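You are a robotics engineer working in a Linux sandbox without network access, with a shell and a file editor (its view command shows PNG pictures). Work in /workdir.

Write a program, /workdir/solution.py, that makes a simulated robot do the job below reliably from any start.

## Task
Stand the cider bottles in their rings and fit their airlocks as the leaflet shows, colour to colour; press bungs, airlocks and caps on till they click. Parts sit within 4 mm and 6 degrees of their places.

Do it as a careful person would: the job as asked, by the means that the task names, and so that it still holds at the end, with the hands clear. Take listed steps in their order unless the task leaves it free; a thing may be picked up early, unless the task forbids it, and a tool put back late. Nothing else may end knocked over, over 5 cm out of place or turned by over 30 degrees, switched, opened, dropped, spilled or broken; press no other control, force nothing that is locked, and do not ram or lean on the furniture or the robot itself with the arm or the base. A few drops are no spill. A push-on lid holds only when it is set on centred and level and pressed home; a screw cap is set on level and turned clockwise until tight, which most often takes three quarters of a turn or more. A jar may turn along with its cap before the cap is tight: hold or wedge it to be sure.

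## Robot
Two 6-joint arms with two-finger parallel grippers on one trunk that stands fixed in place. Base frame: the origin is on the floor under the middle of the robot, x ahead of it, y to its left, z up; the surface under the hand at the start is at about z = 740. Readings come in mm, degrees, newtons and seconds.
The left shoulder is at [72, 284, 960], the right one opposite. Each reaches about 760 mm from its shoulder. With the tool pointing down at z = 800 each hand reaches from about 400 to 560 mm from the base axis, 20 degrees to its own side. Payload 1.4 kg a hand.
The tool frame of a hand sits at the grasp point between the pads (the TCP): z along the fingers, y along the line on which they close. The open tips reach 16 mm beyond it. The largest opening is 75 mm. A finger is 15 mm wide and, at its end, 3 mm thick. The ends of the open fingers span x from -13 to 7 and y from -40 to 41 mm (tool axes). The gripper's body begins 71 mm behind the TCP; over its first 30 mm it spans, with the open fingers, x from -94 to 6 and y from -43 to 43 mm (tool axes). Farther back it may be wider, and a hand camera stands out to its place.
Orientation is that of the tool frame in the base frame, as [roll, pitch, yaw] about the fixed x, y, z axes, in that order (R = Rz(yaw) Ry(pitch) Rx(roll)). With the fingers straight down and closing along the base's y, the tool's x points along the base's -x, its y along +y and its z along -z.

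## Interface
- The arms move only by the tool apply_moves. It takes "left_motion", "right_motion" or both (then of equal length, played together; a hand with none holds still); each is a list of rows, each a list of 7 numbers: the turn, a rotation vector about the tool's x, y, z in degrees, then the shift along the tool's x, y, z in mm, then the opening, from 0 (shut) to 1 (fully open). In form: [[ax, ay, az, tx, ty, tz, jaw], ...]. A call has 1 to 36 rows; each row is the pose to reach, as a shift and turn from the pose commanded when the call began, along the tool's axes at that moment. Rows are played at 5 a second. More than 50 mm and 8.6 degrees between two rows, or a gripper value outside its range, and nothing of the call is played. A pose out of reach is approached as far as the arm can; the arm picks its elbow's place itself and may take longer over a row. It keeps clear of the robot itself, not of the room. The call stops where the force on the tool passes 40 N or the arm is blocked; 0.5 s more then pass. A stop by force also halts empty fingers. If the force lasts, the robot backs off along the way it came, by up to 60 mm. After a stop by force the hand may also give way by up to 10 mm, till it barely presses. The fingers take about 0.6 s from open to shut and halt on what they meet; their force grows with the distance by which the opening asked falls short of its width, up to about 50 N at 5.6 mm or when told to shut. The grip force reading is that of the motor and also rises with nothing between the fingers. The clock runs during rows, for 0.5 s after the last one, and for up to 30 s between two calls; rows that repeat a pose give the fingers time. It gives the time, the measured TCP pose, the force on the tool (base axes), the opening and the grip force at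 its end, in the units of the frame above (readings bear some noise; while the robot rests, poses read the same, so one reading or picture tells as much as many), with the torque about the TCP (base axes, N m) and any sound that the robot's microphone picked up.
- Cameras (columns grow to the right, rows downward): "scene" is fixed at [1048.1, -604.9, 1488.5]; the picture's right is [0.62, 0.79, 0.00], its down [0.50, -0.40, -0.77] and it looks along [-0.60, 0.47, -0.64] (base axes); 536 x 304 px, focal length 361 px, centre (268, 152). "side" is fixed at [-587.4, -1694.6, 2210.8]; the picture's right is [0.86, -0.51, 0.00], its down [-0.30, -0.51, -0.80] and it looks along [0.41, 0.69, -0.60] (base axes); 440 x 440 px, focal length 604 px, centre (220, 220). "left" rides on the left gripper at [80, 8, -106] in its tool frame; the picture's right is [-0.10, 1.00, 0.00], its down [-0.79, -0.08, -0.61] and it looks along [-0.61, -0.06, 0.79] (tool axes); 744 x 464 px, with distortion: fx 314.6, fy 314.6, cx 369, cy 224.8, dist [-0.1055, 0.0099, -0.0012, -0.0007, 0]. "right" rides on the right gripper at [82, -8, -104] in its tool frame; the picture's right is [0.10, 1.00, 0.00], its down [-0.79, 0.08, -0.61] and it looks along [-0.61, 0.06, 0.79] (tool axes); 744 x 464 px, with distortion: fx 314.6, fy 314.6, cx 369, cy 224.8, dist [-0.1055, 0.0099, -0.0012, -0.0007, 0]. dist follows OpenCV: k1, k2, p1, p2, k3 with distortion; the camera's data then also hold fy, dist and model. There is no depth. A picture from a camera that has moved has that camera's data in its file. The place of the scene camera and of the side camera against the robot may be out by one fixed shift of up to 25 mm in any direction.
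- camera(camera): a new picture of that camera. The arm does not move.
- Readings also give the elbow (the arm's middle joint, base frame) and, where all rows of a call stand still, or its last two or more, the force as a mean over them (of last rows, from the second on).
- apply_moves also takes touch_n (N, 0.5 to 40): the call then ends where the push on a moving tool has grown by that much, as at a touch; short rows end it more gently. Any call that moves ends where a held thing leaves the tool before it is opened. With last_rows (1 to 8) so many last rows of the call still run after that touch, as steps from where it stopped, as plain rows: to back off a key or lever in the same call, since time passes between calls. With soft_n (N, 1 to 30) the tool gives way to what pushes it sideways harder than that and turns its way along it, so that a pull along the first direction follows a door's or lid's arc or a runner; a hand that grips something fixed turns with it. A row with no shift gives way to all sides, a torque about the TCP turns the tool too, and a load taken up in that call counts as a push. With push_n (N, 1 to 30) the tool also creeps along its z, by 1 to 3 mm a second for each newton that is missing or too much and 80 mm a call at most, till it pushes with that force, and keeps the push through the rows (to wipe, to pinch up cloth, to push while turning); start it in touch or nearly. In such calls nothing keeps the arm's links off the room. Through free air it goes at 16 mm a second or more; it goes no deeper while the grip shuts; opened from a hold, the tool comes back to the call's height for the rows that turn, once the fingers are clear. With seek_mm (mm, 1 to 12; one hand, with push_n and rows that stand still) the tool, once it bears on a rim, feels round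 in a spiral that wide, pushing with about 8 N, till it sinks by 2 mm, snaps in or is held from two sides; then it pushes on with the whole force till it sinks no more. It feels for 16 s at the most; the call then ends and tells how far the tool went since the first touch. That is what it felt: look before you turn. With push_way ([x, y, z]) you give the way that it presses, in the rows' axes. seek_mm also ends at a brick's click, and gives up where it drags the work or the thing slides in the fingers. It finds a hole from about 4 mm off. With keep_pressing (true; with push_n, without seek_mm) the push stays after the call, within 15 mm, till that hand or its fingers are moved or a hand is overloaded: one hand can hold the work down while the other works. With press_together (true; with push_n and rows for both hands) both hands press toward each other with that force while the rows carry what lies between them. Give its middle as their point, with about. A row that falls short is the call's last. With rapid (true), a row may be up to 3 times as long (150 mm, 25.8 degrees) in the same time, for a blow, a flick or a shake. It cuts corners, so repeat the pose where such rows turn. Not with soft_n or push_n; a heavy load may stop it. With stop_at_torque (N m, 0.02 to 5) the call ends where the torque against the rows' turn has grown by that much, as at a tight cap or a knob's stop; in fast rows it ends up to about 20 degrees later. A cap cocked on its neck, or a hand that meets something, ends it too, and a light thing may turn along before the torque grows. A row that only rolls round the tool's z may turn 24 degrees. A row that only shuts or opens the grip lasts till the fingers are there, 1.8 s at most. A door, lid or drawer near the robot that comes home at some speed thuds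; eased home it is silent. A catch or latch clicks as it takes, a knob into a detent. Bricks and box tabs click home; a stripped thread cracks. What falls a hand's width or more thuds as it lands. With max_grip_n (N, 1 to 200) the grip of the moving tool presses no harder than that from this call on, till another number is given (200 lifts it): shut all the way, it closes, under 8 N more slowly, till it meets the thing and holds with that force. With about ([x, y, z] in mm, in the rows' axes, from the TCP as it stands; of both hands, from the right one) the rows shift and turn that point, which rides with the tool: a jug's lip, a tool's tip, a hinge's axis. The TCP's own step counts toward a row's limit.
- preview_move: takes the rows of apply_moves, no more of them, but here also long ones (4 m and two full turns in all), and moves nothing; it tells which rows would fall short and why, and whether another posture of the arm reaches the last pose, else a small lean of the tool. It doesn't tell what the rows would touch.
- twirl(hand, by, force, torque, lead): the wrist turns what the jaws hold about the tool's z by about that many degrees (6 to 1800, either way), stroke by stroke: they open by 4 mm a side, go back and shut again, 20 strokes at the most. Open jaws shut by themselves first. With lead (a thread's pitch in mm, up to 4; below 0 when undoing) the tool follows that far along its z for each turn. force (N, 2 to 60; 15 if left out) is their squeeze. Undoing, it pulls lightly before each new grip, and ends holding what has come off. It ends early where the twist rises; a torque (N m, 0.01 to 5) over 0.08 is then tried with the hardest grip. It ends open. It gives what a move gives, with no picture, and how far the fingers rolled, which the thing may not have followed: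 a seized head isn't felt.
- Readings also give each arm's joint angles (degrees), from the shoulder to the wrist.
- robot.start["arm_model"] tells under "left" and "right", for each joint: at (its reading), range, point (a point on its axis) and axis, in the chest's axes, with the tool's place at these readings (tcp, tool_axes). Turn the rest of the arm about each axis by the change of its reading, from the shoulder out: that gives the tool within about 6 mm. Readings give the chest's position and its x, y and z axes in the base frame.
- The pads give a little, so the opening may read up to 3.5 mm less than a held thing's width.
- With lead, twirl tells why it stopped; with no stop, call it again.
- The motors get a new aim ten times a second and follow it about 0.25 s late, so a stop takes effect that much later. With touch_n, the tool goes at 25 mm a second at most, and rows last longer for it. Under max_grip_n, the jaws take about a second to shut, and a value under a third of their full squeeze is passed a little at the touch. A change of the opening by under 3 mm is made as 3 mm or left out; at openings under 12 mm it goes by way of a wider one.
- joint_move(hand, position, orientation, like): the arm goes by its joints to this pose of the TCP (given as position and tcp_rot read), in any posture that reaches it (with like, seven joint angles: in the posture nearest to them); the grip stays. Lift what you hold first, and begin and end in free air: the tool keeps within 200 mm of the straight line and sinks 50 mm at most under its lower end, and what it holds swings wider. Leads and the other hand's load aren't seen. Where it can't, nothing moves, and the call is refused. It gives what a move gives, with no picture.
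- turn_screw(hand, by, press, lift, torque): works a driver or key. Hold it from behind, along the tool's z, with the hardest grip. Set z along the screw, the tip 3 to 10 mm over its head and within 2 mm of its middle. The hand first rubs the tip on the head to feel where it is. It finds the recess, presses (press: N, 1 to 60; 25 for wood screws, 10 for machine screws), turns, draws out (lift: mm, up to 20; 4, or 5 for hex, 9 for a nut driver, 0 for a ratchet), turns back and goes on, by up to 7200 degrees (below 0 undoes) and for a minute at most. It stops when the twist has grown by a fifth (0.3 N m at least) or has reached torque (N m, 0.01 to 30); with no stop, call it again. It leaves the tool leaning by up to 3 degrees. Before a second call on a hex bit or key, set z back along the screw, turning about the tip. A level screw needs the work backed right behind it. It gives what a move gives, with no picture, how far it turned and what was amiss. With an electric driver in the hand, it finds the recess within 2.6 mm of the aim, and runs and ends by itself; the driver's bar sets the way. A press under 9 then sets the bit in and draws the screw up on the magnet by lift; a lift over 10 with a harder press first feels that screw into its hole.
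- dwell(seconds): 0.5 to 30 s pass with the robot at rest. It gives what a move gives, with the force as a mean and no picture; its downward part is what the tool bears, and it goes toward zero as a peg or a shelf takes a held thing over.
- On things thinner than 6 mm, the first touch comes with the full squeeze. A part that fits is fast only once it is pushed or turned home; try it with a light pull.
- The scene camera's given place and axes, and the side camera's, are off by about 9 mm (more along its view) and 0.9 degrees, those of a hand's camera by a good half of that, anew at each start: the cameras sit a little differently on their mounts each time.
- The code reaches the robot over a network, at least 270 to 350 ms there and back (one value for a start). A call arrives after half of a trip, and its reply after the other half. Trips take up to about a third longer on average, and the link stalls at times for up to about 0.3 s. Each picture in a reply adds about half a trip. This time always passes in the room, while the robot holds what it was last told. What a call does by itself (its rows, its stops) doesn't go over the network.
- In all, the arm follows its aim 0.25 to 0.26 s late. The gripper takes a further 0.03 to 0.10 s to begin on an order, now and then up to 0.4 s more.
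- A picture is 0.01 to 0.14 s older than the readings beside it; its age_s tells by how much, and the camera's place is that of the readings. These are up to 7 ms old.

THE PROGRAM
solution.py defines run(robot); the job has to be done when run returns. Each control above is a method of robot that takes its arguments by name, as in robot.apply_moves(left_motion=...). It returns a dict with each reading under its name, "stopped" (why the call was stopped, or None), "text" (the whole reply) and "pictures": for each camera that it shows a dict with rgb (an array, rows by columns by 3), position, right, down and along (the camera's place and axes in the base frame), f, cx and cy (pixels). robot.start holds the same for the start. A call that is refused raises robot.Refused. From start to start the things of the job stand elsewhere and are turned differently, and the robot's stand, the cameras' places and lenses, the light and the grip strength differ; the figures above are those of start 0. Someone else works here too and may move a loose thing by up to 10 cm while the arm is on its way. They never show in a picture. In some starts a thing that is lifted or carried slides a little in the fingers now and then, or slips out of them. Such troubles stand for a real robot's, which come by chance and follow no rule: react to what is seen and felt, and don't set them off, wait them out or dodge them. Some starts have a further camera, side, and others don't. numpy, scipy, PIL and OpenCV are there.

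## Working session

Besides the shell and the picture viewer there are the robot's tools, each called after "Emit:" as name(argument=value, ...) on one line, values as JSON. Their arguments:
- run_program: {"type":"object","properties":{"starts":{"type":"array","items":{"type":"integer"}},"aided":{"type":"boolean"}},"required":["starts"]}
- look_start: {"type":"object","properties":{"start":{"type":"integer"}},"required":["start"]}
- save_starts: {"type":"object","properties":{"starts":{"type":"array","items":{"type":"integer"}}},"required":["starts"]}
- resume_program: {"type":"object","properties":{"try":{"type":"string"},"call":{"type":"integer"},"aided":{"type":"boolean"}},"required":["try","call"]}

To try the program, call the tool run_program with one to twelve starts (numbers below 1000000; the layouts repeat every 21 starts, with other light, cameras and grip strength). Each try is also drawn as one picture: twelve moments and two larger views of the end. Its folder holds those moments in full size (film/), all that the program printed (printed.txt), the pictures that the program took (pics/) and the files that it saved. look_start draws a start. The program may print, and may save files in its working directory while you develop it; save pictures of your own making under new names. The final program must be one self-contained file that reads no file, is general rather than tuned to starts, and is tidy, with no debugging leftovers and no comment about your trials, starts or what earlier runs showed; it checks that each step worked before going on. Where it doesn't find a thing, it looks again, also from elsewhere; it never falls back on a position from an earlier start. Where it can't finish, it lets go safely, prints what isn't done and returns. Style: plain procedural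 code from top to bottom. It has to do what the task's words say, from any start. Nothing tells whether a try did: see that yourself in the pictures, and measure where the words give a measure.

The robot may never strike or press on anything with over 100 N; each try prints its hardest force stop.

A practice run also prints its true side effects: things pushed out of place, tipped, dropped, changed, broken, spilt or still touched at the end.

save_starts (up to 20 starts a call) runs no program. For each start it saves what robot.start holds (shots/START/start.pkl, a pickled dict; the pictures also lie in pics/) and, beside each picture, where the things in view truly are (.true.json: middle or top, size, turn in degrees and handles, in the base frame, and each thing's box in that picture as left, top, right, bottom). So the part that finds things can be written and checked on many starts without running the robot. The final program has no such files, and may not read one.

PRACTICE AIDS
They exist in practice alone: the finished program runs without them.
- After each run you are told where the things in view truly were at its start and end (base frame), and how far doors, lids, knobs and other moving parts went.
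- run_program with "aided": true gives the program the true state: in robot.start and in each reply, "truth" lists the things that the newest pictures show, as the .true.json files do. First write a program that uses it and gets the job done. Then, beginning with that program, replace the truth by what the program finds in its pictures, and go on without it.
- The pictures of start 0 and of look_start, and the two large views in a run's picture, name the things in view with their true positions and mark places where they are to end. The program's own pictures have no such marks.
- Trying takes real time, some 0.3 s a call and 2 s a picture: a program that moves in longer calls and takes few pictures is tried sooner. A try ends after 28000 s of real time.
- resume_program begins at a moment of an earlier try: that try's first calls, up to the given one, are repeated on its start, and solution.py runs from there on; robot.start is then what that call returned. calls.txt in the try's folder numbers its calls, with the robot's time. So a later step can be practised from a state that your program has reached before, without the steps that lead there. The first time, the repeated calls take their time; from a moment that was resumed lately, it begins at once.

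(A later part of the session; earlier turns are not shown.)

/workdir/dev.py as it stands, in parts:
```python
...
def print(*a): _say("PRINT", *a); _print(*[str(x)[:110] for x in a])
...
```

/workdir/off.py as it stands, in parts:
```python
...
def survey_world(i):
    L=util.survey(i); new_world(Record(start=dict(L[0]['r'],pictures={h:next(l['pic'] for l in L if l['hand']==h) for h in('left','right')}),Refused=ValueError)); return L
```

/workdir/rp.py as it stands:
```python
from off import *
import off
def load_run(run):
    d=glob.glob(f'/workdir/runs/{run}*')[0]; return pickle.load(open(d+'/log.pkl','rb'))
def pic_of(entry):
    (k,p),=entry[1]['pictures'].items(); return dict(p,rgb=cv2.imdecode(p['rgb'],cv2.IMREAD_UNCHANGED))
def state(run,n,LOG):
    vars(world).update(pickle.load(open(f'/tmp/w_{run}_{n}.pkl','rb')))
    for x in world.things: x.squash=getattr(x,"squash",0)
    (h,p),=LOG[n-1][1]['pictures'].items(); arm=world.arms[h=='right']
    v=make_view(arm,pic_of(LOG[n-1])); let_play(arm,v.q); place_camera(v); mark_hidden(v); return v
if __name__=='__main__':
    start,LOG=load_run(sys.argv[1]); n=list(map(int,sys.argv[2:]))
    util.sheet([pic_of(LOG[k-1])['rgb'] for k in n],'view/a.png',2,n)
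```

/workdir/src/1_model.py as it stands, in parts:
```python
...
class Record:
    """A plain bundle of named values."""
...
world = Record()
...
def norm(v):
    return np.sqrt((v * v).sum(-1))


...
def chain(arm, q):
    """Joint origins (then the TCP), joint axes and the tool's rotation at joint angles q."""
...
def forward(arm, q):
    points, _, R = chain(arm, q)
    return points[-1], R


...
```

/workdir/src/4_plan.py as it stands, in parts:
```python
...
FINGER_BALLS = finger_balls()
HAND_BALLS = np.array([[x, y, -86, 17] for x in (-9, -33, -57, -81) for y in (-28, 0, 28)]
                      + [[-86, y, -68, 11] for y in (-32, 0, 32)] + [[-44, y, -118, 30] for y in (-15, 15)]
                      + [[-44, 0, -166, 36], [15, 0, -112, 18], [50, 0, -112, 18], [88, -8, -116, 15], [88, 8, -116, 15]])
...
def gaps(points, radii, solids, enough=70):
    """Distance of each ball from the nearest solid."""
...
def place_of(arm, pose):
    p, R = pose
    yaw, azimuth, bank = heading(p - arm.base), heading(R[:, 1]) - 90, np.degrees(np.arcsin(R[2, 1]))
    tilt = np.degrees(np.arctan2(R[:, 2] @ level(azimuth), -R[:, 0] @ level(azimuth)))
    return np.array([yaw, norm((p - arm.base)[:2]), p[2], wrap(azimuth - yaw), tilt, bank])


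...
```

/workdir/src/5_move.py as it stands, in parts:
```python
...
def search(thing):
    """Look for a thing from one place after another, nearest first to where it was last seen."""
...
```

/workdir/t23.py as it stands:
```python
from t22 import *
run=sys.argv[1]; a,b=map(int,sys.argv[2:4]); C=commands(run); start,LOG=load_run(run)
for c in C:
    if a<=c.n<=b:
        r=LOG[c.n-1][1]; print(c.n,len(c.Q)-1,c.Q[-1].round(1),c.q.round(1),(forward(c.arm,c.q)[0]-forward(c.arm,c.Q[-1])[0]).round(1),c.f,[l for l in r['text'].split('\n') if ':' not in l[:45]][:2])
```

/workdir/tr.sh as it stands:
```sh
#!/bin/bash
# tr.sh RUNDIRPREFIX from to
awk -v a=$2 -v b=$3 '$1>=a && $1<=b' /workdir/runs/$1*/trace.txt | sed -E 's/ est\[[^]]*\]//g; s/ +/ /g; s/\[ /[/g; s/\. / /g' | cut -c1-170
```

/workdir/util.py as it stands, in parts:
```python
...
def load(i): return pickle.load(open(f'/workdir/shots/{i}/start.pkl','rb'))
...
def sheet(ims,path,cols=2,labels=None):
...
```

```bash
cd /workdir && cat > t24.py <<'EOF'
from off import *
import re
survey_world(0)
good=[];bad=[]
for d in('024_start0','024_start3'):
    for nm,qs,t in pickle.load(open(f'runs/{d}/prev.pkl','rb')):
        arm=world.arms[nm=='right']; m=re.search(r'\(row (\d+): ([^;]*);',t)
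        if t.startswith('REF'): continue
        k=int(m[1])-1 if m else len(qs)
        good+=[(arm,q) for q in qs[:k]]
        if m: bad.append((arm,qs[k],m[2],k))
import collections; print(collections.Counter(b[2] for b in bad),len(good))
def parts(arm,q):
    p,R=forward(arm,q); s=[1,arm.side,1]; return (p*s,(p+R@[81,8*arm.side,-105])*s,(p+R@[-44,0,-90])*s,(p+R@[-44,0,-166])*s)
if __name__=='__main__':
  for arm,q,why,k in sorted(bad,key=lambda b:parts(b[0],b[1])[1][2]):
    if 'body' in why:
        tip,cam,palm,wr=parts(arm,q); print(k,place_of(arm,forward(arm,q)).round()[[0,3,4]]*[arm.side,arm.side,1],'tip',tip.round().astype(int),'cam',cam.round().astype(int),'r%.0f'%norm(cam[:2]-[60,300]),'el%.0f'%q[2]) if k>5 and np.random.rand()<.4 else 0
EOF
python t24.py
```

```text
Counter({"the arm would meet the robot's body": 330, 'joint 4 at its end (1 is at the shoulder)': 1, 'joint 6 at its end (1 is at the shoulder)': 1}) 11449
18 [ 24. -37.  50.] tip [288 403 793] cam [160 440 799] r172 el166
8 [-47.  17.  49.] tip [298  43 794] cam [187 117 801] r223 el152
15 [90. 10. 33.] tip [ 62 580 773] cam [ 76 455 817] r156 el155
23 [94. 68. 28.] tip [ 47 500 776] cam [160 454 830] r184 el155
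24 [-13.  73.  28.] tip [245 258 776] cam [179 157 830] r186 el156
13 [37. -0. 58.] tip [298 482 844] cam [189 408 832] r168 el169
18 [17. -0. 27.] tip [300 371 776] cam [183 345 833] r131 el156
17 [-16.  21.  34.] tip [310 228 796] cam [184 226 839] r144 el157
22 [76. 73. 39.] tip [110 504 814] cam [216 430 844] r203 el148
11 [49. -0. 56.] tip [271 540 854] cam [178 446 846] r188 el162
20 [27. 27. 32.] tip [265 405 801] cam [185 309 846] r125 el160
19 [-22. -11.  30.] tip [282 209 797] cam [184 284 847] r125 el159
18 [11.  0. 34.] tip [305 349 806] cam [180 332 847] r124 el161
18 [-4. -7. 46.] tip [309 281 840] cam [182 316 855] r123 el167
17 [ 6.  0. 42.] tip [319 325 834] cam [188 320 857] r130 el163
20 [56. -0.  2.] tip [190 490 755] cam [136 425 858] r146 el136
22 [ 64. -65.  34.] tip [152 489 818] cam [ 26 499 860] r202 el151
6 [-67.  33.  42.] tip [204 -41 837] cam [100  39 861] r264 el133
21 [49.  0. 28.] tip [203 467 808] cam [119 381 863] r100 el160
24 [-35.  -0.  24.] tip [215 190 803] cam [125 264 866] r74 el163
12 [-60. -42.  26.] tip [216  32 811] cam [247 148 869] r242 el134
24 [39. -0. 18.] tip [207 420 794] cam [118 357 870] r81 el158
28 [-18.  59.  -5.] tip [203 254 760] cam [143 212 872] r120 el154
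26 [-10. -72.  16.] tip [228 272 795] cam [219 379 872] r178 el157
20 [47.  0. 48.] tip [216 469 862] cam [121 377 873] r98 el168
25 [18. -1. 21.] tip [231 356 806] cam [121 331 875] r68 el161
25 [ 5. 32. 57.] tip [239 317 888] cam [129 244 877] r89 el165
18 [77. -0. 46.] tip [117 543 867] cam [ 79 417 881] r118 el163
27 [ 52. -60. -23.] tip [158 427 754] cam [126 439 883] r154 el139
19 [-48.   0.  25.] tip [220 121 824] cam [147 214 884] r122 el152
11 [-62.   0.  32.] tip [212  18 841] cam [160 131 888] r196 el139
21 [62.  2. 43.] tip [164 494 869] cam [ 99 380 891] r89 el164
19 [73.  0. 63.] tip [128 530 916] cam [ 84 407 892] r110 el170
25 [ 88. -45.  23.] tip [ 65 480 828] cam [-24 406 893] r135 el156
24 [ 78. -57. -18.] tip [ 99 486 768] cam [ 55 478 893] r178 el135
26 [68. -0. 11.] tip [123 458 805] cam [ 79 369 893] r71 el155
23 [30. 84.  3.] tip [234 399 794] cam [261 316 894] r201 el148
25 [ 90. -52.  -2.] tip [ 59 480 791] cam [ -7 438 899] r154 el146
23 [36.  0. 47.] tip [223 416 888] cam [111 346 900] r68 el165
22 [56. -0. 65.] tip [178 474 934] cam [ 99 371 905] r81 el168
23 [-11.  -0.  36.] tip [257 263 870] cam [133 295 907] r73 el160
23 [56.  0. 32.] tip [171 467 862] cam [ 95 367 908] r76 el159
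26 [ 82. -60.  32.] tip [ 83 468 862] cam [-36 430 908] r161 el152
28 [72. 27.  3.] tip [106 443 807] cam [111 356 908] r76 el152
23 [32.  0. 33.] tip [229 407 867] cam [119 347 911] r75 el158
27 [ 69.   0. -10.] tip [116 450 794] cam [ 87 395 912] r98 el140
25 [-28. -52. -25.] tip [219 215 784] cam [222 245 913] r171 el130
22 [ 9.  0. 59.] tip [267 335 929] cam [136 321 914] r79 el165
29 [-10. -74.  29.] tip [198 275 860] cam [194 396 914] r165 el152
23 [-39.  -0. -29.] tip [184 199 784] cam [174 218 915] r140 el124
22 [62.  0. 43.] tip [158 486 894] cam [ 90 374 916] r80 el160
21 [49. -0. 45.] tip [205 465 904] cam [112 372 920] r89 el159
26 [-29. -20.  44.] tip [209 219 902] cam [129 323 922] r73 el159
20 [-55.  -0.  31.] tip [191 111 873] cam [127 217 922] r107 el151
28 [ 25.  -0. -24.] tip [178 355 795] cam [146 349 924] r99 el136
22 [57. -2. 39.] tip [173 477 895] cam [ 93 375 926] r82 el156
24 [ 75.  -0. -28.] tip [100 445 797] cam [ 86 424 928] r127 el128
23 [79.  8. 22.] tip [ 98 496 864] cam [ 84 382 930] r86 el150
29 [-29.  -0.  -9.] tip [183 233 815] cam [131 270 931] r77 el144
25 [ 83. -69.   9.] tip [ 81 479 842] cam [-15 463 932] r179 el147
6 [-69. -64.  26.] tip [190 -46 876] cam [278  34 935] r343 el105
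21 [70. -2. 50.] tip [135 507 930] cam [ 78 387 936] r89 el157
25 [ 65. -25.  16.] tip [135 464 858] cam [ 48 401 936] r101 el149
25 [97. -0.  7.] tip [ 39 479 843] cam [ 42 385 937] r87 el145
32 [ 89. -34.  28.] tip [ 62 410 884] cam [-14 315 938] r75 el157
30 [-21.  32. -21.] tip [181 253 811] cam [142 254 938] r94 el140
21 [50. -0. 62.] tip [201 469 962] cam [111 374 939] r90 el159
16 [-75.  61.  56.] tip [131  39 947] cam [  5  80 939] r227 el128
27 [98. 30.  5.] tip [ 39 459 845] cam [ 87 383 943] r88 el147
25 [-25.   0.   8.] tip [223 223 850] cam [141 271 943] r86 el144
30 [ -6. -39.  49.] tip [189 285 938] cam [102 385 946] r95 el148
27 [  3. -22.  32.] tip [220 308 902] cam [105 357 947] r72 el153
30 [-16.  37.  24.] tip [185 264 885] cam [ 73 229 947] r72 el153
25 [ 86. -81. -16.] tip [ 72 480 825] cam [ 22 483 948] r187 el143
27 [-56.  29.  30.] tip [151 168 900] cam [ 44 230 950] r72 el151
21 [80.  0. 49.] tip [ 98 517 944] cam [ 67 388 952] r88 el152
30 [ 20. -79.  17.] tip [182 344 877] cam [133 441 953] r159 el150
21 [66. -0. 62.] tip [150 501 977] cam [ 89 385 953] r90 el156
14 [-61.   0.   8.] tip [200  46 863] cam [162 132 956] r196 el118
25 [ 86. -15. -25.] tip [ 70 450 828] cam [ 53 425 957] r125 el129
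28 [ -8.  -0. -23.] tip [179 284 832] cam [146 297 960] r86 el137
26 [  3.   0. -28.] tip [170 305 831] cam [147 312 961] r88 el136
21 [-32.   0.  51.] tip [247 184 959] cam [139 261 963] r88 el151
21 [ 6. -8. 62.] tip [279 324 986] cam [148 336 964] r95 el153
21 [75. -0. 62.] tip [118 512 990] cam [ 76 388 967] r90 el153
28 [74. -0. -6.] tip [102 444 856] cam [ 75 380 969] r81 el139
25 [ 50. -63.   2.] tip [176 437 867] cam [ 96 465 970] r169 el140
27 [17. -0. -1.] tip [213 348 869] cam [134 331 975] r80 el139
24 [-50.  79.   0.] tip [182 155 871] cam [107 121 976] r185 el139
29 [ 73. -24.  33.] tip [100 434 932] cam [ 13 344 976] r64 el147
26 [77.  0. 11.] tip [ 98 466 889] cam [ 68 371 978] r71 el141
22 [-50.  -4.  35.] tip [196 140 938] cam [127 246 978] r86 el144
31 [-63. -51.  19.] tip [114 193 907] cam [167 290 980] r108 el147
22 [-72.   0.  36.] tip [126 101 943] cam [ 94 224 981] r83 el143
21 [-63.  -0.  56.] tip [159 104 989] cam [107 225 982] r88 el148
23 [ 51. -20. -25.] tip [154 417 856] cam [126 409 985] r128 el127
31 [-69. -62.  34.] tip [102 188 947] cam [191 277 989] r133 el138
21 [-41.  -0.  59.] tip [ 227  156 1005] cam [132 248 990] r89 el146
24 [-11. -14.  56.] tip [ 247  264 1002] cam [130 327 993] r75 el144
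25 [  3. -14.  58.] tip [ 240  309 1014] cam [ 112  343 1000] r67 el142
27 [-68.   0.  12.] tip [119 151 922] cam [  89  249 1007] r59 el137
27 [20. -0.  9.] tip [211 354 917] cam [ 117  329 1008] r64 el136
24 [-33.  -1.  49.] tip [ 219  197 1001] cam [ 114  278 1008] r59 el140
26 [76.  0. 21.] tip [102 465 942] cam [  66  357 1011] r57 el137
31 [-55. -85. -16.] tip [128 201 891] cam [ 171  226 1015] r133 el145
27 [ 18.   7. -20.] tip [155 331 893] cam [ 115  321 1019] r59 el136
28 [43. -9. 47.] tip [ 170  402 1007] cam [  56  336 1019] r36 el137
26 [-25.  -0.  62.] tip [ 214  228 1044] cam [  99  291 1021] r40 el139
23 [-73. -33. -26.] tip [ 99 176 891] cam [ 114  199 1021] r114 el129
32 [ 26. -15.  -7.] tip [159 348 908] cam [  90  343 1022] r53 el138
32 [-11.  58.  11.] tip [168 278 935] cam [  94  211 1023] r95 el139
27 [-6. -1. 52.] tip [ 219  284 1023] cam [  89  308 1023] r30 el137
27 [-53.  -0. -19.] tip [121 221 897] cam [ 102  259 1023] r59 el136
31 [-21.  -0.  -6.] tip [172 257 911] cam [ 110  290 1024] r51 el136
31 [ 37. -13.  10.] tip [156 372 936] cam [  63  340 1026] r40 el138
31 [ 69.  87. -22.] tip [104 412 901] cam [ 133  389 1028] r116 el143
31 [-51.   0.   2.] tip [136 207 927] cam [  88  278 1029] r36 el136
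31 [-72.   4.  -1.] tip [ 96 186 924] cam [  74  262 1030] r41 el135
29 [ 33.   0. -15.] tip [144 355 908] cam [  97  333 1031] r50 el136
33 [-45.  22.   5.] tip [130 229 934] cam [  51  272 1032] r29 el138
29 [-60.  19. -15.] tip [110 213 912] cam [  77  253 1034] r50 el136
32 [46. -0. -2.] tip [137 379 929] cam [  77  329 1037] r33 el136
32 [32.  0. 24.] tip [153 359 975] cam [  50  303 1039] r10 el135
32 [41. 87.  4.] tip [143 372 942] cam [ 190  298 1042] r130 el137
33 [-14.  53.  -3.] tip [157 275 936] cam [  93  235 1045] r73 el137
33 [-42.   0.  -6.] tip [134 233 934] cam [  87  286 1047] r31 el134
33 [32. 69. 14.] tip [145 353 969] cam [ 157  250 1051] r110 el132
33 [ 95. -83.  -3.] tip [ 51 400 967] cam [ -24  392 1077] r124 el132
33 [ 78. -66.  -4.] tip [ 81 398 974] cam [   8  391 1085] r104 el129
```

View /workdir/runs/023_start24/film/08_216s.png

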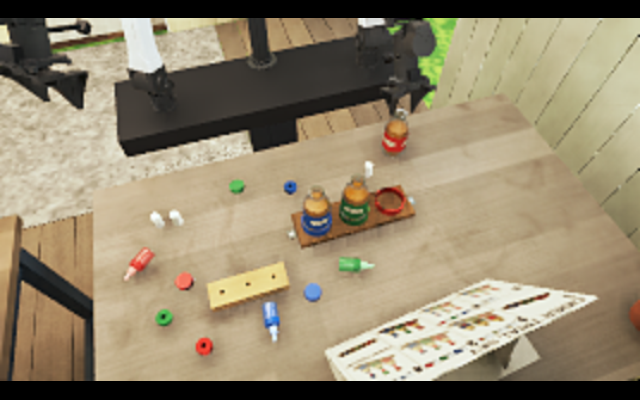

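```bash
cd /workdir && cat > t25.py <<'EOF'
from t24 import *
from scipy.optimize import minimize
B=[(a,q) for a,q,w,k in bad if 'body' in w and k>0]
balls=np.vstack([FINGER_BALLS+[0,37,0,0],FINGER_BALLS*[1,-1,1,1]-[0,37,0,0],HAND_BALLS])
def pts(L):
    out=[];up=[]
    for a,q in L:
        p,R=forward(a,q); out.append((p+balls[:,:3]@R.T)*[1,a.side,1]); up.append(chain(a,q)[0][1:3]*[1,a.side,1])
    return np.array(out),np.array(up)
(PB,UB),(PG,UG)=pts(B),pts(good)
def room(P,U,x):
    S=[Record(pose=(np.array([0,0,x[2]-x[3]]),np.eye(3)),half=np.array([x[0],x[1],x[3]]),spare=x[7]),Record(pose=(np.array([60,300,900.]),np.eye(3)),half=np.array([x[4],x[5]-900]),spare=x[8]),Record(pose=(np.array([0,0,1200.]),np.eye(3)),half=np.array([x[6],400]),spare=0)]
    return np.array([gaps(P,balls[:,3],[s]).min(1) for s in S])
x=np.array([160,440,860,30,55,1000,60,5,5.])
near=room(PG,UG,x).min(0)<35; PG,UG=PG[near],UG[near]; print(near.sum(),len(PB))
def loss(x):
    return np.log1p(np.exp(room(PB,UB,x).min(0)/2)).sum()+0.3*np.log1p(np.exp(-room(PG,UG,x).min(0)/2)).sum()
r=minimize(loss,x,method='Powell',options=dict(maxfev=450,xtol=.3)); x=r.x; print(x,r.fun)
rb,rg=room(PB,UB,x),room(PG,UG,x)
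print(np.percentile(rb.min(0),[50,75,90,95,98,100]),np.percentile(rg.min(0),[0,1,5,10]),np.bincount(rb.argmin(0)))
for k in np.argsort(-rb.min(0))[:12]: print(rb[:,k],place_of(B[k][0],forward(*B[k])).round(),B[k][1].round())
EOF
python t25.py
```

```text
Counter({"the arm would meet the robot's body": 330, 'joint 4 at its end (1 is at the shoulder)': 1, 'joint 6 at its end (1 is at the shoulder)': 1}) 11449
2369 330
[ 139.47  408.29  830.99    4.3    75.8  1022.79   -2.49   32.56  -13.38] 559.6420062425354
[-4.51 -0.6   4.42  7.34 11.38 37.17] [-29.   -15.9   -5.63  -1.16] [156 173   1]
[61.05 70.   37.17] [-75. 270. 947.  61.  56.   0.] [-99.  -8. 128.  53. -55. -81.]
[70.   25.19 70.  ] [ 62. 110. 953.   0.  11.   0.] [ 62. -38. 135.  72.  -0.   0.]
[54.53 23.48 70.  ] [-42. 100. 934.   0.  -6.   0.] [-42. -23. 134.  74.  -0.   0.]
[70.   21.34 70.  ] [ 32. 110. 975.   0.  24.  -0.] [ 32. -51. 135.  72.  -0.  -0.]
[49.41 15.18 70.  ] [-46. 110. 929.   0.  -2.   0.] [-46. -24. 136.  71.   0.  -0.]
[54.19 13.86 70.  ] [-45. 100. 934.  22.   5.  -0.] [-40. -35. 138.  72.  -1. -17.]
[12.36 14.98 70.  ] [ 73. 240. 916.   0.  63.   0.] [ 73. -58. 170.   5.  -0.   0.]
[34.83 10.67 70.  ] [-27. 100. 915.   0. -16.   0.] [-27. -11. 134.  72.  -0.   0.]
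[10.65 27.3  62.31] [ 73. 130. 891.  33. -26.   0.] [ 88.   7. 129.  69.   8. -16.]
[56.01 10.54 70.  ] [ 37. 120. 936. -13.  10.   0.] [ 35. -35. 138.  67.   2.  12.]
[47.27  9.55 70.  ] [-51. 120. 927.   0.   2.   0.] [-51. -26. 136.  68.  -0.   0.]
[23.36  9.51 70.  ] [  8. 130. 902.  69.  15.   0.] [  9. -34. 145.  64. -14. -68.]
```

```bash
cd /workdir && python - <<'EOF'
import pickle,glob
for d in sorted(glob.glob('runs/023*')):
    s,L=pickle.load(open(d+'/log.pkl','rb')); print(d,[(n,[v for k,v in r.items() if 'reach' in k]) for n,(kw,r) in enumerate(L,1) if 'out of reach' in r['text']][:3])
EOF
grep -n -B4 "blue bung" runs/023_start26/trace.txt | sed -E 's/ est\[[^]]*\]//g; s/ +/ /g' | cut -c1-150;  grep -n -m1 "insert left bot-r" runs/023_start26/trace.txt; grep -A44 "pick air-r" runs/023_start26/trace.txt | grep -v settle| sed -E 's/ est\[[^]]*\]//g; s/ +/ /g' | cut -c1-150 | head -60
```

```text
runs/023_start23 [(151, ["row 3 (row 3: the arm would meet the robot's body; short by 15.0 mm and 0.0 degrees)"]), (223, ["row 4 (row 4: the arm would meet the robot's body; short by 9.0 mm and 4.0 degrees)"])]
runs/023_start24 [(97, ["row 3 (row 3: the arm would meet the robot's body; short by 8.0 mm and 0.0 degrees)"]), (106, ["row 3 (row 3: the arm would meet the robot's body; short by 3.0 mm and 1.0 degrees)"]), (176, ["row 4 (row 4: the arm would meet the robot's body; short by 7.0 mm and 0.0 degrees)"])]
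runs/023_start26 [(265, ["row 3 (row 3: the arm would meet the robot's body; short by 3.0 mm and 0.0 degrees)"]), (266, ["row 1 (row 1: the arm would meet the robot's body; short by 5.0 mm and 0.0 degrees)"]), (267, ["row 1 (row 1: the arm would meet the robot's body; short by 5.0 mm and 0.0 degrees)"])]
runs/023_start27 [(109, ["row 19 (row 19: the arm would meet the robot's body; short by 5.0 mm and 1.0 degrees)"]), (110, ["row 1 (row 1: the arm would meet the robot's body; short by 5.0 mm and 1.0 degrees)"]), (114, ['row 2 (row 2: joint 4 at its end (1 is at the shoulder); short by 22.0 mm and 2.0 degrees)'])]
runs/023_start28 [(89, ["row 9 (row 9: the arm would meet the robot's body; short by 14.0 mm and 1.0 degrees)"]), (90, ["row 1 (row 1: the arm would meet the robot's body; short by 4.0 mm and 0.0 degrees)"]), (94, ['row 1 (row 1: joint 4 at its end (1 is at the shoulder); short by 35.0 mm and 2.0 degrees)'])]
runs/023_start30 [(91, ["row 4 (row 4: the arm would meet the robot's body; short by 20.0 mm and 2.0 degrees)"]), (179, ['row 8 (row 8: joint 4 at its end (1 is at the shoulder); short by 5.0 mm and 0.0 degrees)'])]
127-253 488.7 push_until_click True
128-254 490.1 pick bun-b [-54. 16. 0. 0. 20. 34. 0.]
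129-257 497.8 locate bun-b True t0 err[ 0.8 -0.4 -0. ] t0
130-257 497.8 look bun-b[1.00 n85 s0.5] t0 err[ 0.8 -0.4 -0. ] t0
131:257 497.8 PRINT blue bung: it has moved
132-257 497.8 recover 
133-257 497.8 pick bun-b [-57. 16. 0. 0. 20. 34. 0.]
134-259 502.3 locate bun-b True t0 err[ 0.2 -0.5 -0. ] t0
135-259 502.3 look bun-b[1.00 n75 s0.3] t0 err[ 0.2 -0.5 -0. ] t0
136:259 502.3 PRINT blue bung: it has moved
--
138-259 502.3 pick bun-b [-110. 16. 0. 0. 20. 34. 0.]
139-262 510.7 look bun-b[0.92 n57 s2.2] t0 err[ 0.3 -0.1 -0. ] t0
140-264 513.3 look bun-b[0.98 n62 s0.7] t0 err[ 0.3 -0.2 -0. ] t0
141-268 518.3 settle miss[-0. 1. 7.3] trim[ 0.2 2.8 -0. -2.4 0.9 -0.4]
142:268 518.3 PRINT blue bung: the fingers did not get round it
92:182  374.4 insert left bot-r 
386 693.8 pick air-r [ 84. 28. -10. 0. 19. 17. 0.]
390 705.7 look air-r[0.89 n72 s2.0] t91 err[-1. -0.3 -0.2] t90
392 708.3 look air-r[0.71 n60 s2.5] t91 err[-0.3 1.2 -0.2] t90
394 712.5 set_jaws w15.8 f13.2
395 714.8 put_down right 
396 714.8 look air-r[0.82 n75 s1.7] t87 err[ 0.2 1.5 -0.9] t89
399 721.7 look air-r[0.98 n89 s0.7] t89 err[-0.6 0.8 -1. ] t91
402 727.2 set_jaws w35.8 f0.0
403 728.8 pick air-r [271. -20. 0. 0. 42. 34. 0.]
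408 747.5 look air-r[0.95 n100 s1.4] t89 err[-0.6 -0.8 -1.6] t91
410 750.6 look air-r[0.87 n106 s1.6] t89 err[-0.6 -0.9 -2.4] t91
415 759.2 set_jaws w33.5 f15.0
416 761.4 insert left bot-r 
417 761.4 look air-r[0.87 n116 s1.9] t91 err[-1.1 -1.2 -3.3] t92
421 773.3 look air-r[0.90 n122 s1.7] t2 err[0.8 1.1 1.2] t1 | bot-r[1.00 n44 s1.0] t0 err[-1.3 1. 0.4] t0
423 776.0 look air-r[0.89 n119 s0.9] t1 err[0.8 1.1 1.9] t1 | bot-r[1.00 n34 s0.4] t0 err[-1.1 1. 0.4] t0
430 785.4 dip False [ 0.1 -0.7 0.5]
432 786.8 look air-r[0.85 n115 s0.5] t2 err[1.1 1.7 1.2] t4 | bot-r[0.89 n89 s1.0] t0 err[-1.1 1. 0.4] t0
439 795.1 dip False [-2. -0.7 -1.2]
441 796.5 look air-r[0.84 n112 s3.1] t4 err[1.2 0.9 1.1] t8 | bot-r[0.87 n87 s2.1] t0 err[-1.1 0.9 0.4] t0
448 804.8 dip False [-3.6 -0.7 -0.6]
450 806.2 look air-r[0.88 n117 s1.0] t2 err[1.6 1.1 1.1] t5 | bot-r[0.86 n90 s1.6] t0 err[-1.2 1. 0.4] t0
457 814.5 dip False [-1.7 -0.2 -0.5]
459 815.9 look air-r[0.86 n115 s0.9] t2 err[1.1 1. 0.8] t5 | bot-r[0.85 n88 s2.2] t0 err[-1.2 0.9 0.4] t0
466 824.1 dip False [-3.2 0.7 -0.8]
468 825.5 look air-r[0.86 n115 s1.0] t2 err[1.8 1.1 0.9] t4 | bot-r[0.86 n91 s0.4] t0 err[-1.3 0.9 0.4] t0
475 833.8 dip False [-3.3 -1.9 -0.8]
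477 835.2 look air-r[0.86 n114 s0.7] t2 err[1.4 1.5 0.8] t4 | bot-r[0.86 n91 s2.0] t0 err[-1.3 1. 0.4] t0
484 843.5 dip False [-5.3 -2.1 -0.2]
486 845.0 look air-r[0.86 n113 s0.7] t2 err[1.2 1.6 0.9] t4 | bot-r[0.88 n95 s0.7] t0 err[-1.3 1. 0.4] t0
493 853.5 dip False [-1.4 -0.9 -0.5]
493 853.5 PRINT red airlock: it does not go in
493 853.5 recover 
493 853.5 put_down left 
494 853.5 look air-r[0.94 n117 s0.9] t0 err[1.4 0.8 0.7] t2
497 862.0 look air-r[0.88 n118 s1.4] t96 err[-4.4 1.7 0.6] t91
503 871.4 set_jaws w53.5 f0.1
504 873.0 pick air-r [ 43. -16. 0. 0. 42. 34. 0.]
506 874.8 look air-r[0.95 n100 s2.4] t91 err[-4.1 0.1 -1.4] t91
508 878.0 look air-r[0.96 n116 s1.7] t92 err[-3.8 0.8 -2.1] t91
513 886.4 set_jaws w33.5 f16.9
514 888.6 insert left bot-r 
515 888.6 look air-r[0.91 n121 s1.3] t93 err[-2.2 1.5 -1.3] t91
518 896.4 look air-r[0.86 n113 s1.4] t2 err[-1.4 0.8 1.4] t3 | bot-r[1.00 n36 s0.8] t0 err[-1.1 0.8 0.5] t0
520 899.0 look air-r[0.86 n114 s1.3] t1 err[-1.6 1.7 0.8] t2 | bot-r UNSEEN[none] t0 err[-1.1 0.8 0.5] t0
527 908.5 dip False [-3.4 -0.9 -0.3]
529 909.9 look air-r[0.92 n121 s0.5] t2 err[-1. 1.4 1.2] t1 | bot-r[0.86 n96 s0.8] t0 err[-1.1 0.9 0.5] t0
536 918.2 dip False [-3.9 -0.3 -0.6]
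538 919.6 look air-r[0.89 n118 s0.3] t1 err[-1.1 1. 1.2] t1 | bot-r[0.87 n94 s0.9] t0 err[-1.2 0.9 0.5] t0
545 927.9 dip False [-6.2 -0.6 -1.2]
547 929.3 look air-r[0.92 n122 s0.4] t1 err[-0.8 0.7 1.2] t1 | bot-r[0.89 n96 s1.8] t0 err[-1.2 0.8 0.5] t0
554 937.5 dip False [-2.2 -0.8 -0.4]
556 939.0 look air-r[0.92 n123 s0.4] t1 err[-0.9 1. 0.7] t0 | bot-r[0.85 n86 s0.4] t0 err[-1.2 0.8 0.5] t0
563 947.4 dip False [-4.3 0.2 -1. ]
565 948.9 look air-r[0.93 n124 s0.3] t1 err[-0.8 0.7 1.3] t1 | bot-r[0.89 n96 s0.5] t0 err[-1.3 0.8 0.5] t0
572 957.4 dip False [-4.4 -1.6 -0.9]
574 958.8 look air-r[0.92 n122 s0.2] t2 err[-0.8 0.9 0.6] t1 | bot-r[0.82 n89 s2.2] t0 err[-1.3 0.8 0.5] t0
581 967.0 dip False [-6.3 -0.5 -0.8]
583 968.5 look air-r[0.88 n117 s0.3] t2 err[-0.7 1. 0.9] t1 | bot-r[0.88 n94 s1.7] t0 err[-1.3 0.8 0.5] t0
590 977.2 dip True [-2.6 -0.9 -2.8]
```

```bash
cd /workdir && ./tr.sh 023_start26 520 600 | grep -v look | head -24; python t23.py 023_start26 521 537 | cut -c1-130; cat > t20.py <<'EOF'
from rp import *
start,LOG=load_run(sys.argv[1]); N=list(map(int,sys.argv[2:]))
ims=[]
for n in N:
    im=pic_of(LOG[n-1])['rgb']; ims.append(cv2.resize(im[0:330,250:490],None,fx=1.6,fy=1.6,interpolation=cv2.INTER_CUBIC))
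util.sheet(ims,'view/a.png',4,N)
EOF
python t20.py 023_start26 423 432 520 529
```

```text
526 907.3 settle miss[-4.7 -0.9 -1.5] trim[-0.1 4 2.5 -4 -0.6 -0.3]
527 908.5 dip False [-3.4 -0.9 -0.3]
535 917.0 settle miss[-5.4 -0.4 -1.9] trim[-0.1 4 2.6 -4 -0.7 -0.3]
536 918.2 dip False [-3.9 -0.3 -0.6]
544 926.6 settle miss[-5.3 -0.2 -2.6] trim[-0.2 4 2.6 -4 -0.8 -0.1]
545 927.9 dip False [-6.2 -0.6 -1.2]
553 936.4 settle miss[-5.4 -0.9 -2 ] trim[-0.3 4 2.5 -4 -0.8 -0.5]
554 937.5 dip False [-2.2 -0.8 -0.4]
562 946.2 settle miss[-5.1 -0.8 -2.7] trim[-0.3 4 2.6 -4 -0.8 -0 ]
563 947.4 dip False [-4.3 0.2 -1 ]
571 956.1 settle miss[-5.5 -0.2 -2 ] trim[0 4 2.7 -4 -0.4 -0.3]
572 957.4 dip False [-4.4 -1.6 -0.9]
580 965.8 settle miss[-5.6 -0.7 -2.6] trim[-0.3 4 2.8 -4 -1 -0.3]
581 967.0 dip False [-6.3 -0.5 -0.8]
589 975.8 settle miss[-5.3 -0.3 -1.6] trim[-0.3 4 2.6 -4 -1 -0.3]
590 977.2 dip True [-2.6 -0.9 -2.8]
593 981.6 set_jaws w53.5 f0.1
594 983.4 press air-r left 
521 9 [  7.  -11.5 151.6 -36.    0.1   2.7] [  7.3 -16.2 148.7 -29.3   1.3   2.9] [-1.1 -0.9 27.1] [-1.1, 0.4, 1.1] ["left joints 
522 1 [  6.7  -8.2 153.7 -40.   -0.7   2.6] [  7.  -13.7 150.9 -32.7   0.4   2.9] [-0.6 -1.2 27.6] [-0.2, 0.5, 2.2] ["left joints 
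523 1 [  6.7  -7.5 154.2 -40.   -0.8   2.4] [  6.7 -12.9 151.4 -32.9  -0.4   2.7] [ 0.7 -1.2 28. ] [-0.6, 0.5, 0.7] ["left joints 
524 1 [  6.9  -7.5 154.4 -40.   -0.4   2.4] [  7.  -12.9 151.8 -33.2   0.2   2.7] [-0.1 -0.8 26.7] [-0.4, -0.2, 1.1] ["left joints
525 1 [  6.9  -7.5 154.2 -40.   -0.5   2.4] [  7.  -12.8 151.8 -33.2   0.1   2.7] [-0.3 -0.8 26.4] [-0.9, -0.4, 0.0] ["left joints
526 1 [  6.9  -7.5 154.1 -40.   -0.4   2.4] [  6.8 -12.8 151.5 -33.2  -0.    2.7] [ 0.2 -1.1 27.3] [-1.7, -0.6, -0.6] ["left joint
527 2 [  6.9  -5.7 155.4 -43.   -0.4   2.4] [  6.8 -11.6 152.7 -36.7  -0.    2.7] [ 2.8 -1.  33.2] [-1.5, 0.3, 2.6] ["left joints 
528 3 [  6.9  -9.4 152.7 -36.7  -0.4   2.4] [  6.8 -14.2 149.9 -30.2  -0.    2.7] [ 0.2 -1.  27.1] [-0.7, 1.0, -0.2] ["left joints
530 3 [  6.9  -7.5 154.4 -40.4  -0.4   2.4] [  7.  -13.4 151.5 -32.5   0.1   2.7] [-1.  -0.9 27.6] [0.0, -0.8, -0.4] ["left joints
531 1 [  6.9  -7.5 154.6 -40.4  -0.5   2.4] [  6.9 -13.  151.9 -33.3   0.    2.7] [ 0.1 -1.3 27.3] [0.1, 0.7, 1.0] ["left joints a
532 1 [  7.   -7.5 154.5 -40.4  -0.4   2.4] [  7.  -13.1 151.9 -33.2   0.2   2.7] [-0.2 -1.1 27.2] [-0.4, -0.1, -0.6] ["left joint
533 1 [  7.   -7.5 154.5 -40.4  -0.4   2.5] [  7.  -13.1 151.9 -33.2   0.2   2.7] [-0.3 -1.1 27. ] [0.0, 0.5, -0.1] ["left joints 
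534 1 [  6.9  -7.5 154.5 -40.4  -0.5   2.5] [  7.1 -13.  151.9 -33.2   0.2   2.7] [-0.5 -1.  26.8] [-0.5, -0.8, -1.0] ["left joint
535 1 [  6.9  -7.5 154.5 -40.4  -0.5   2.5] [  7.  -13.  151.7 -33.2   0.1   2.7] [ 0.1 -0.7 27.6] [-1.4, -0.8, -1.3] ["left joint
536 2 [  6.9  -5.7 155.7 -43.5  -0.5   2.5] [  7.  -11.7 153.  -37.3   0.1   2.7] [ 2.9 -0.5 33.6] [-1.7, -0.4, 3.7] ["left joints
537 3 [  6.9  -9.4 153.  -37.1  -0.5   2.5] [  7.  -14.4 150.3 -30.4   0.1   2.7] [-0.6 -0.7 26.6] [-0.7, 0.6, -0.9] ["left joints
```

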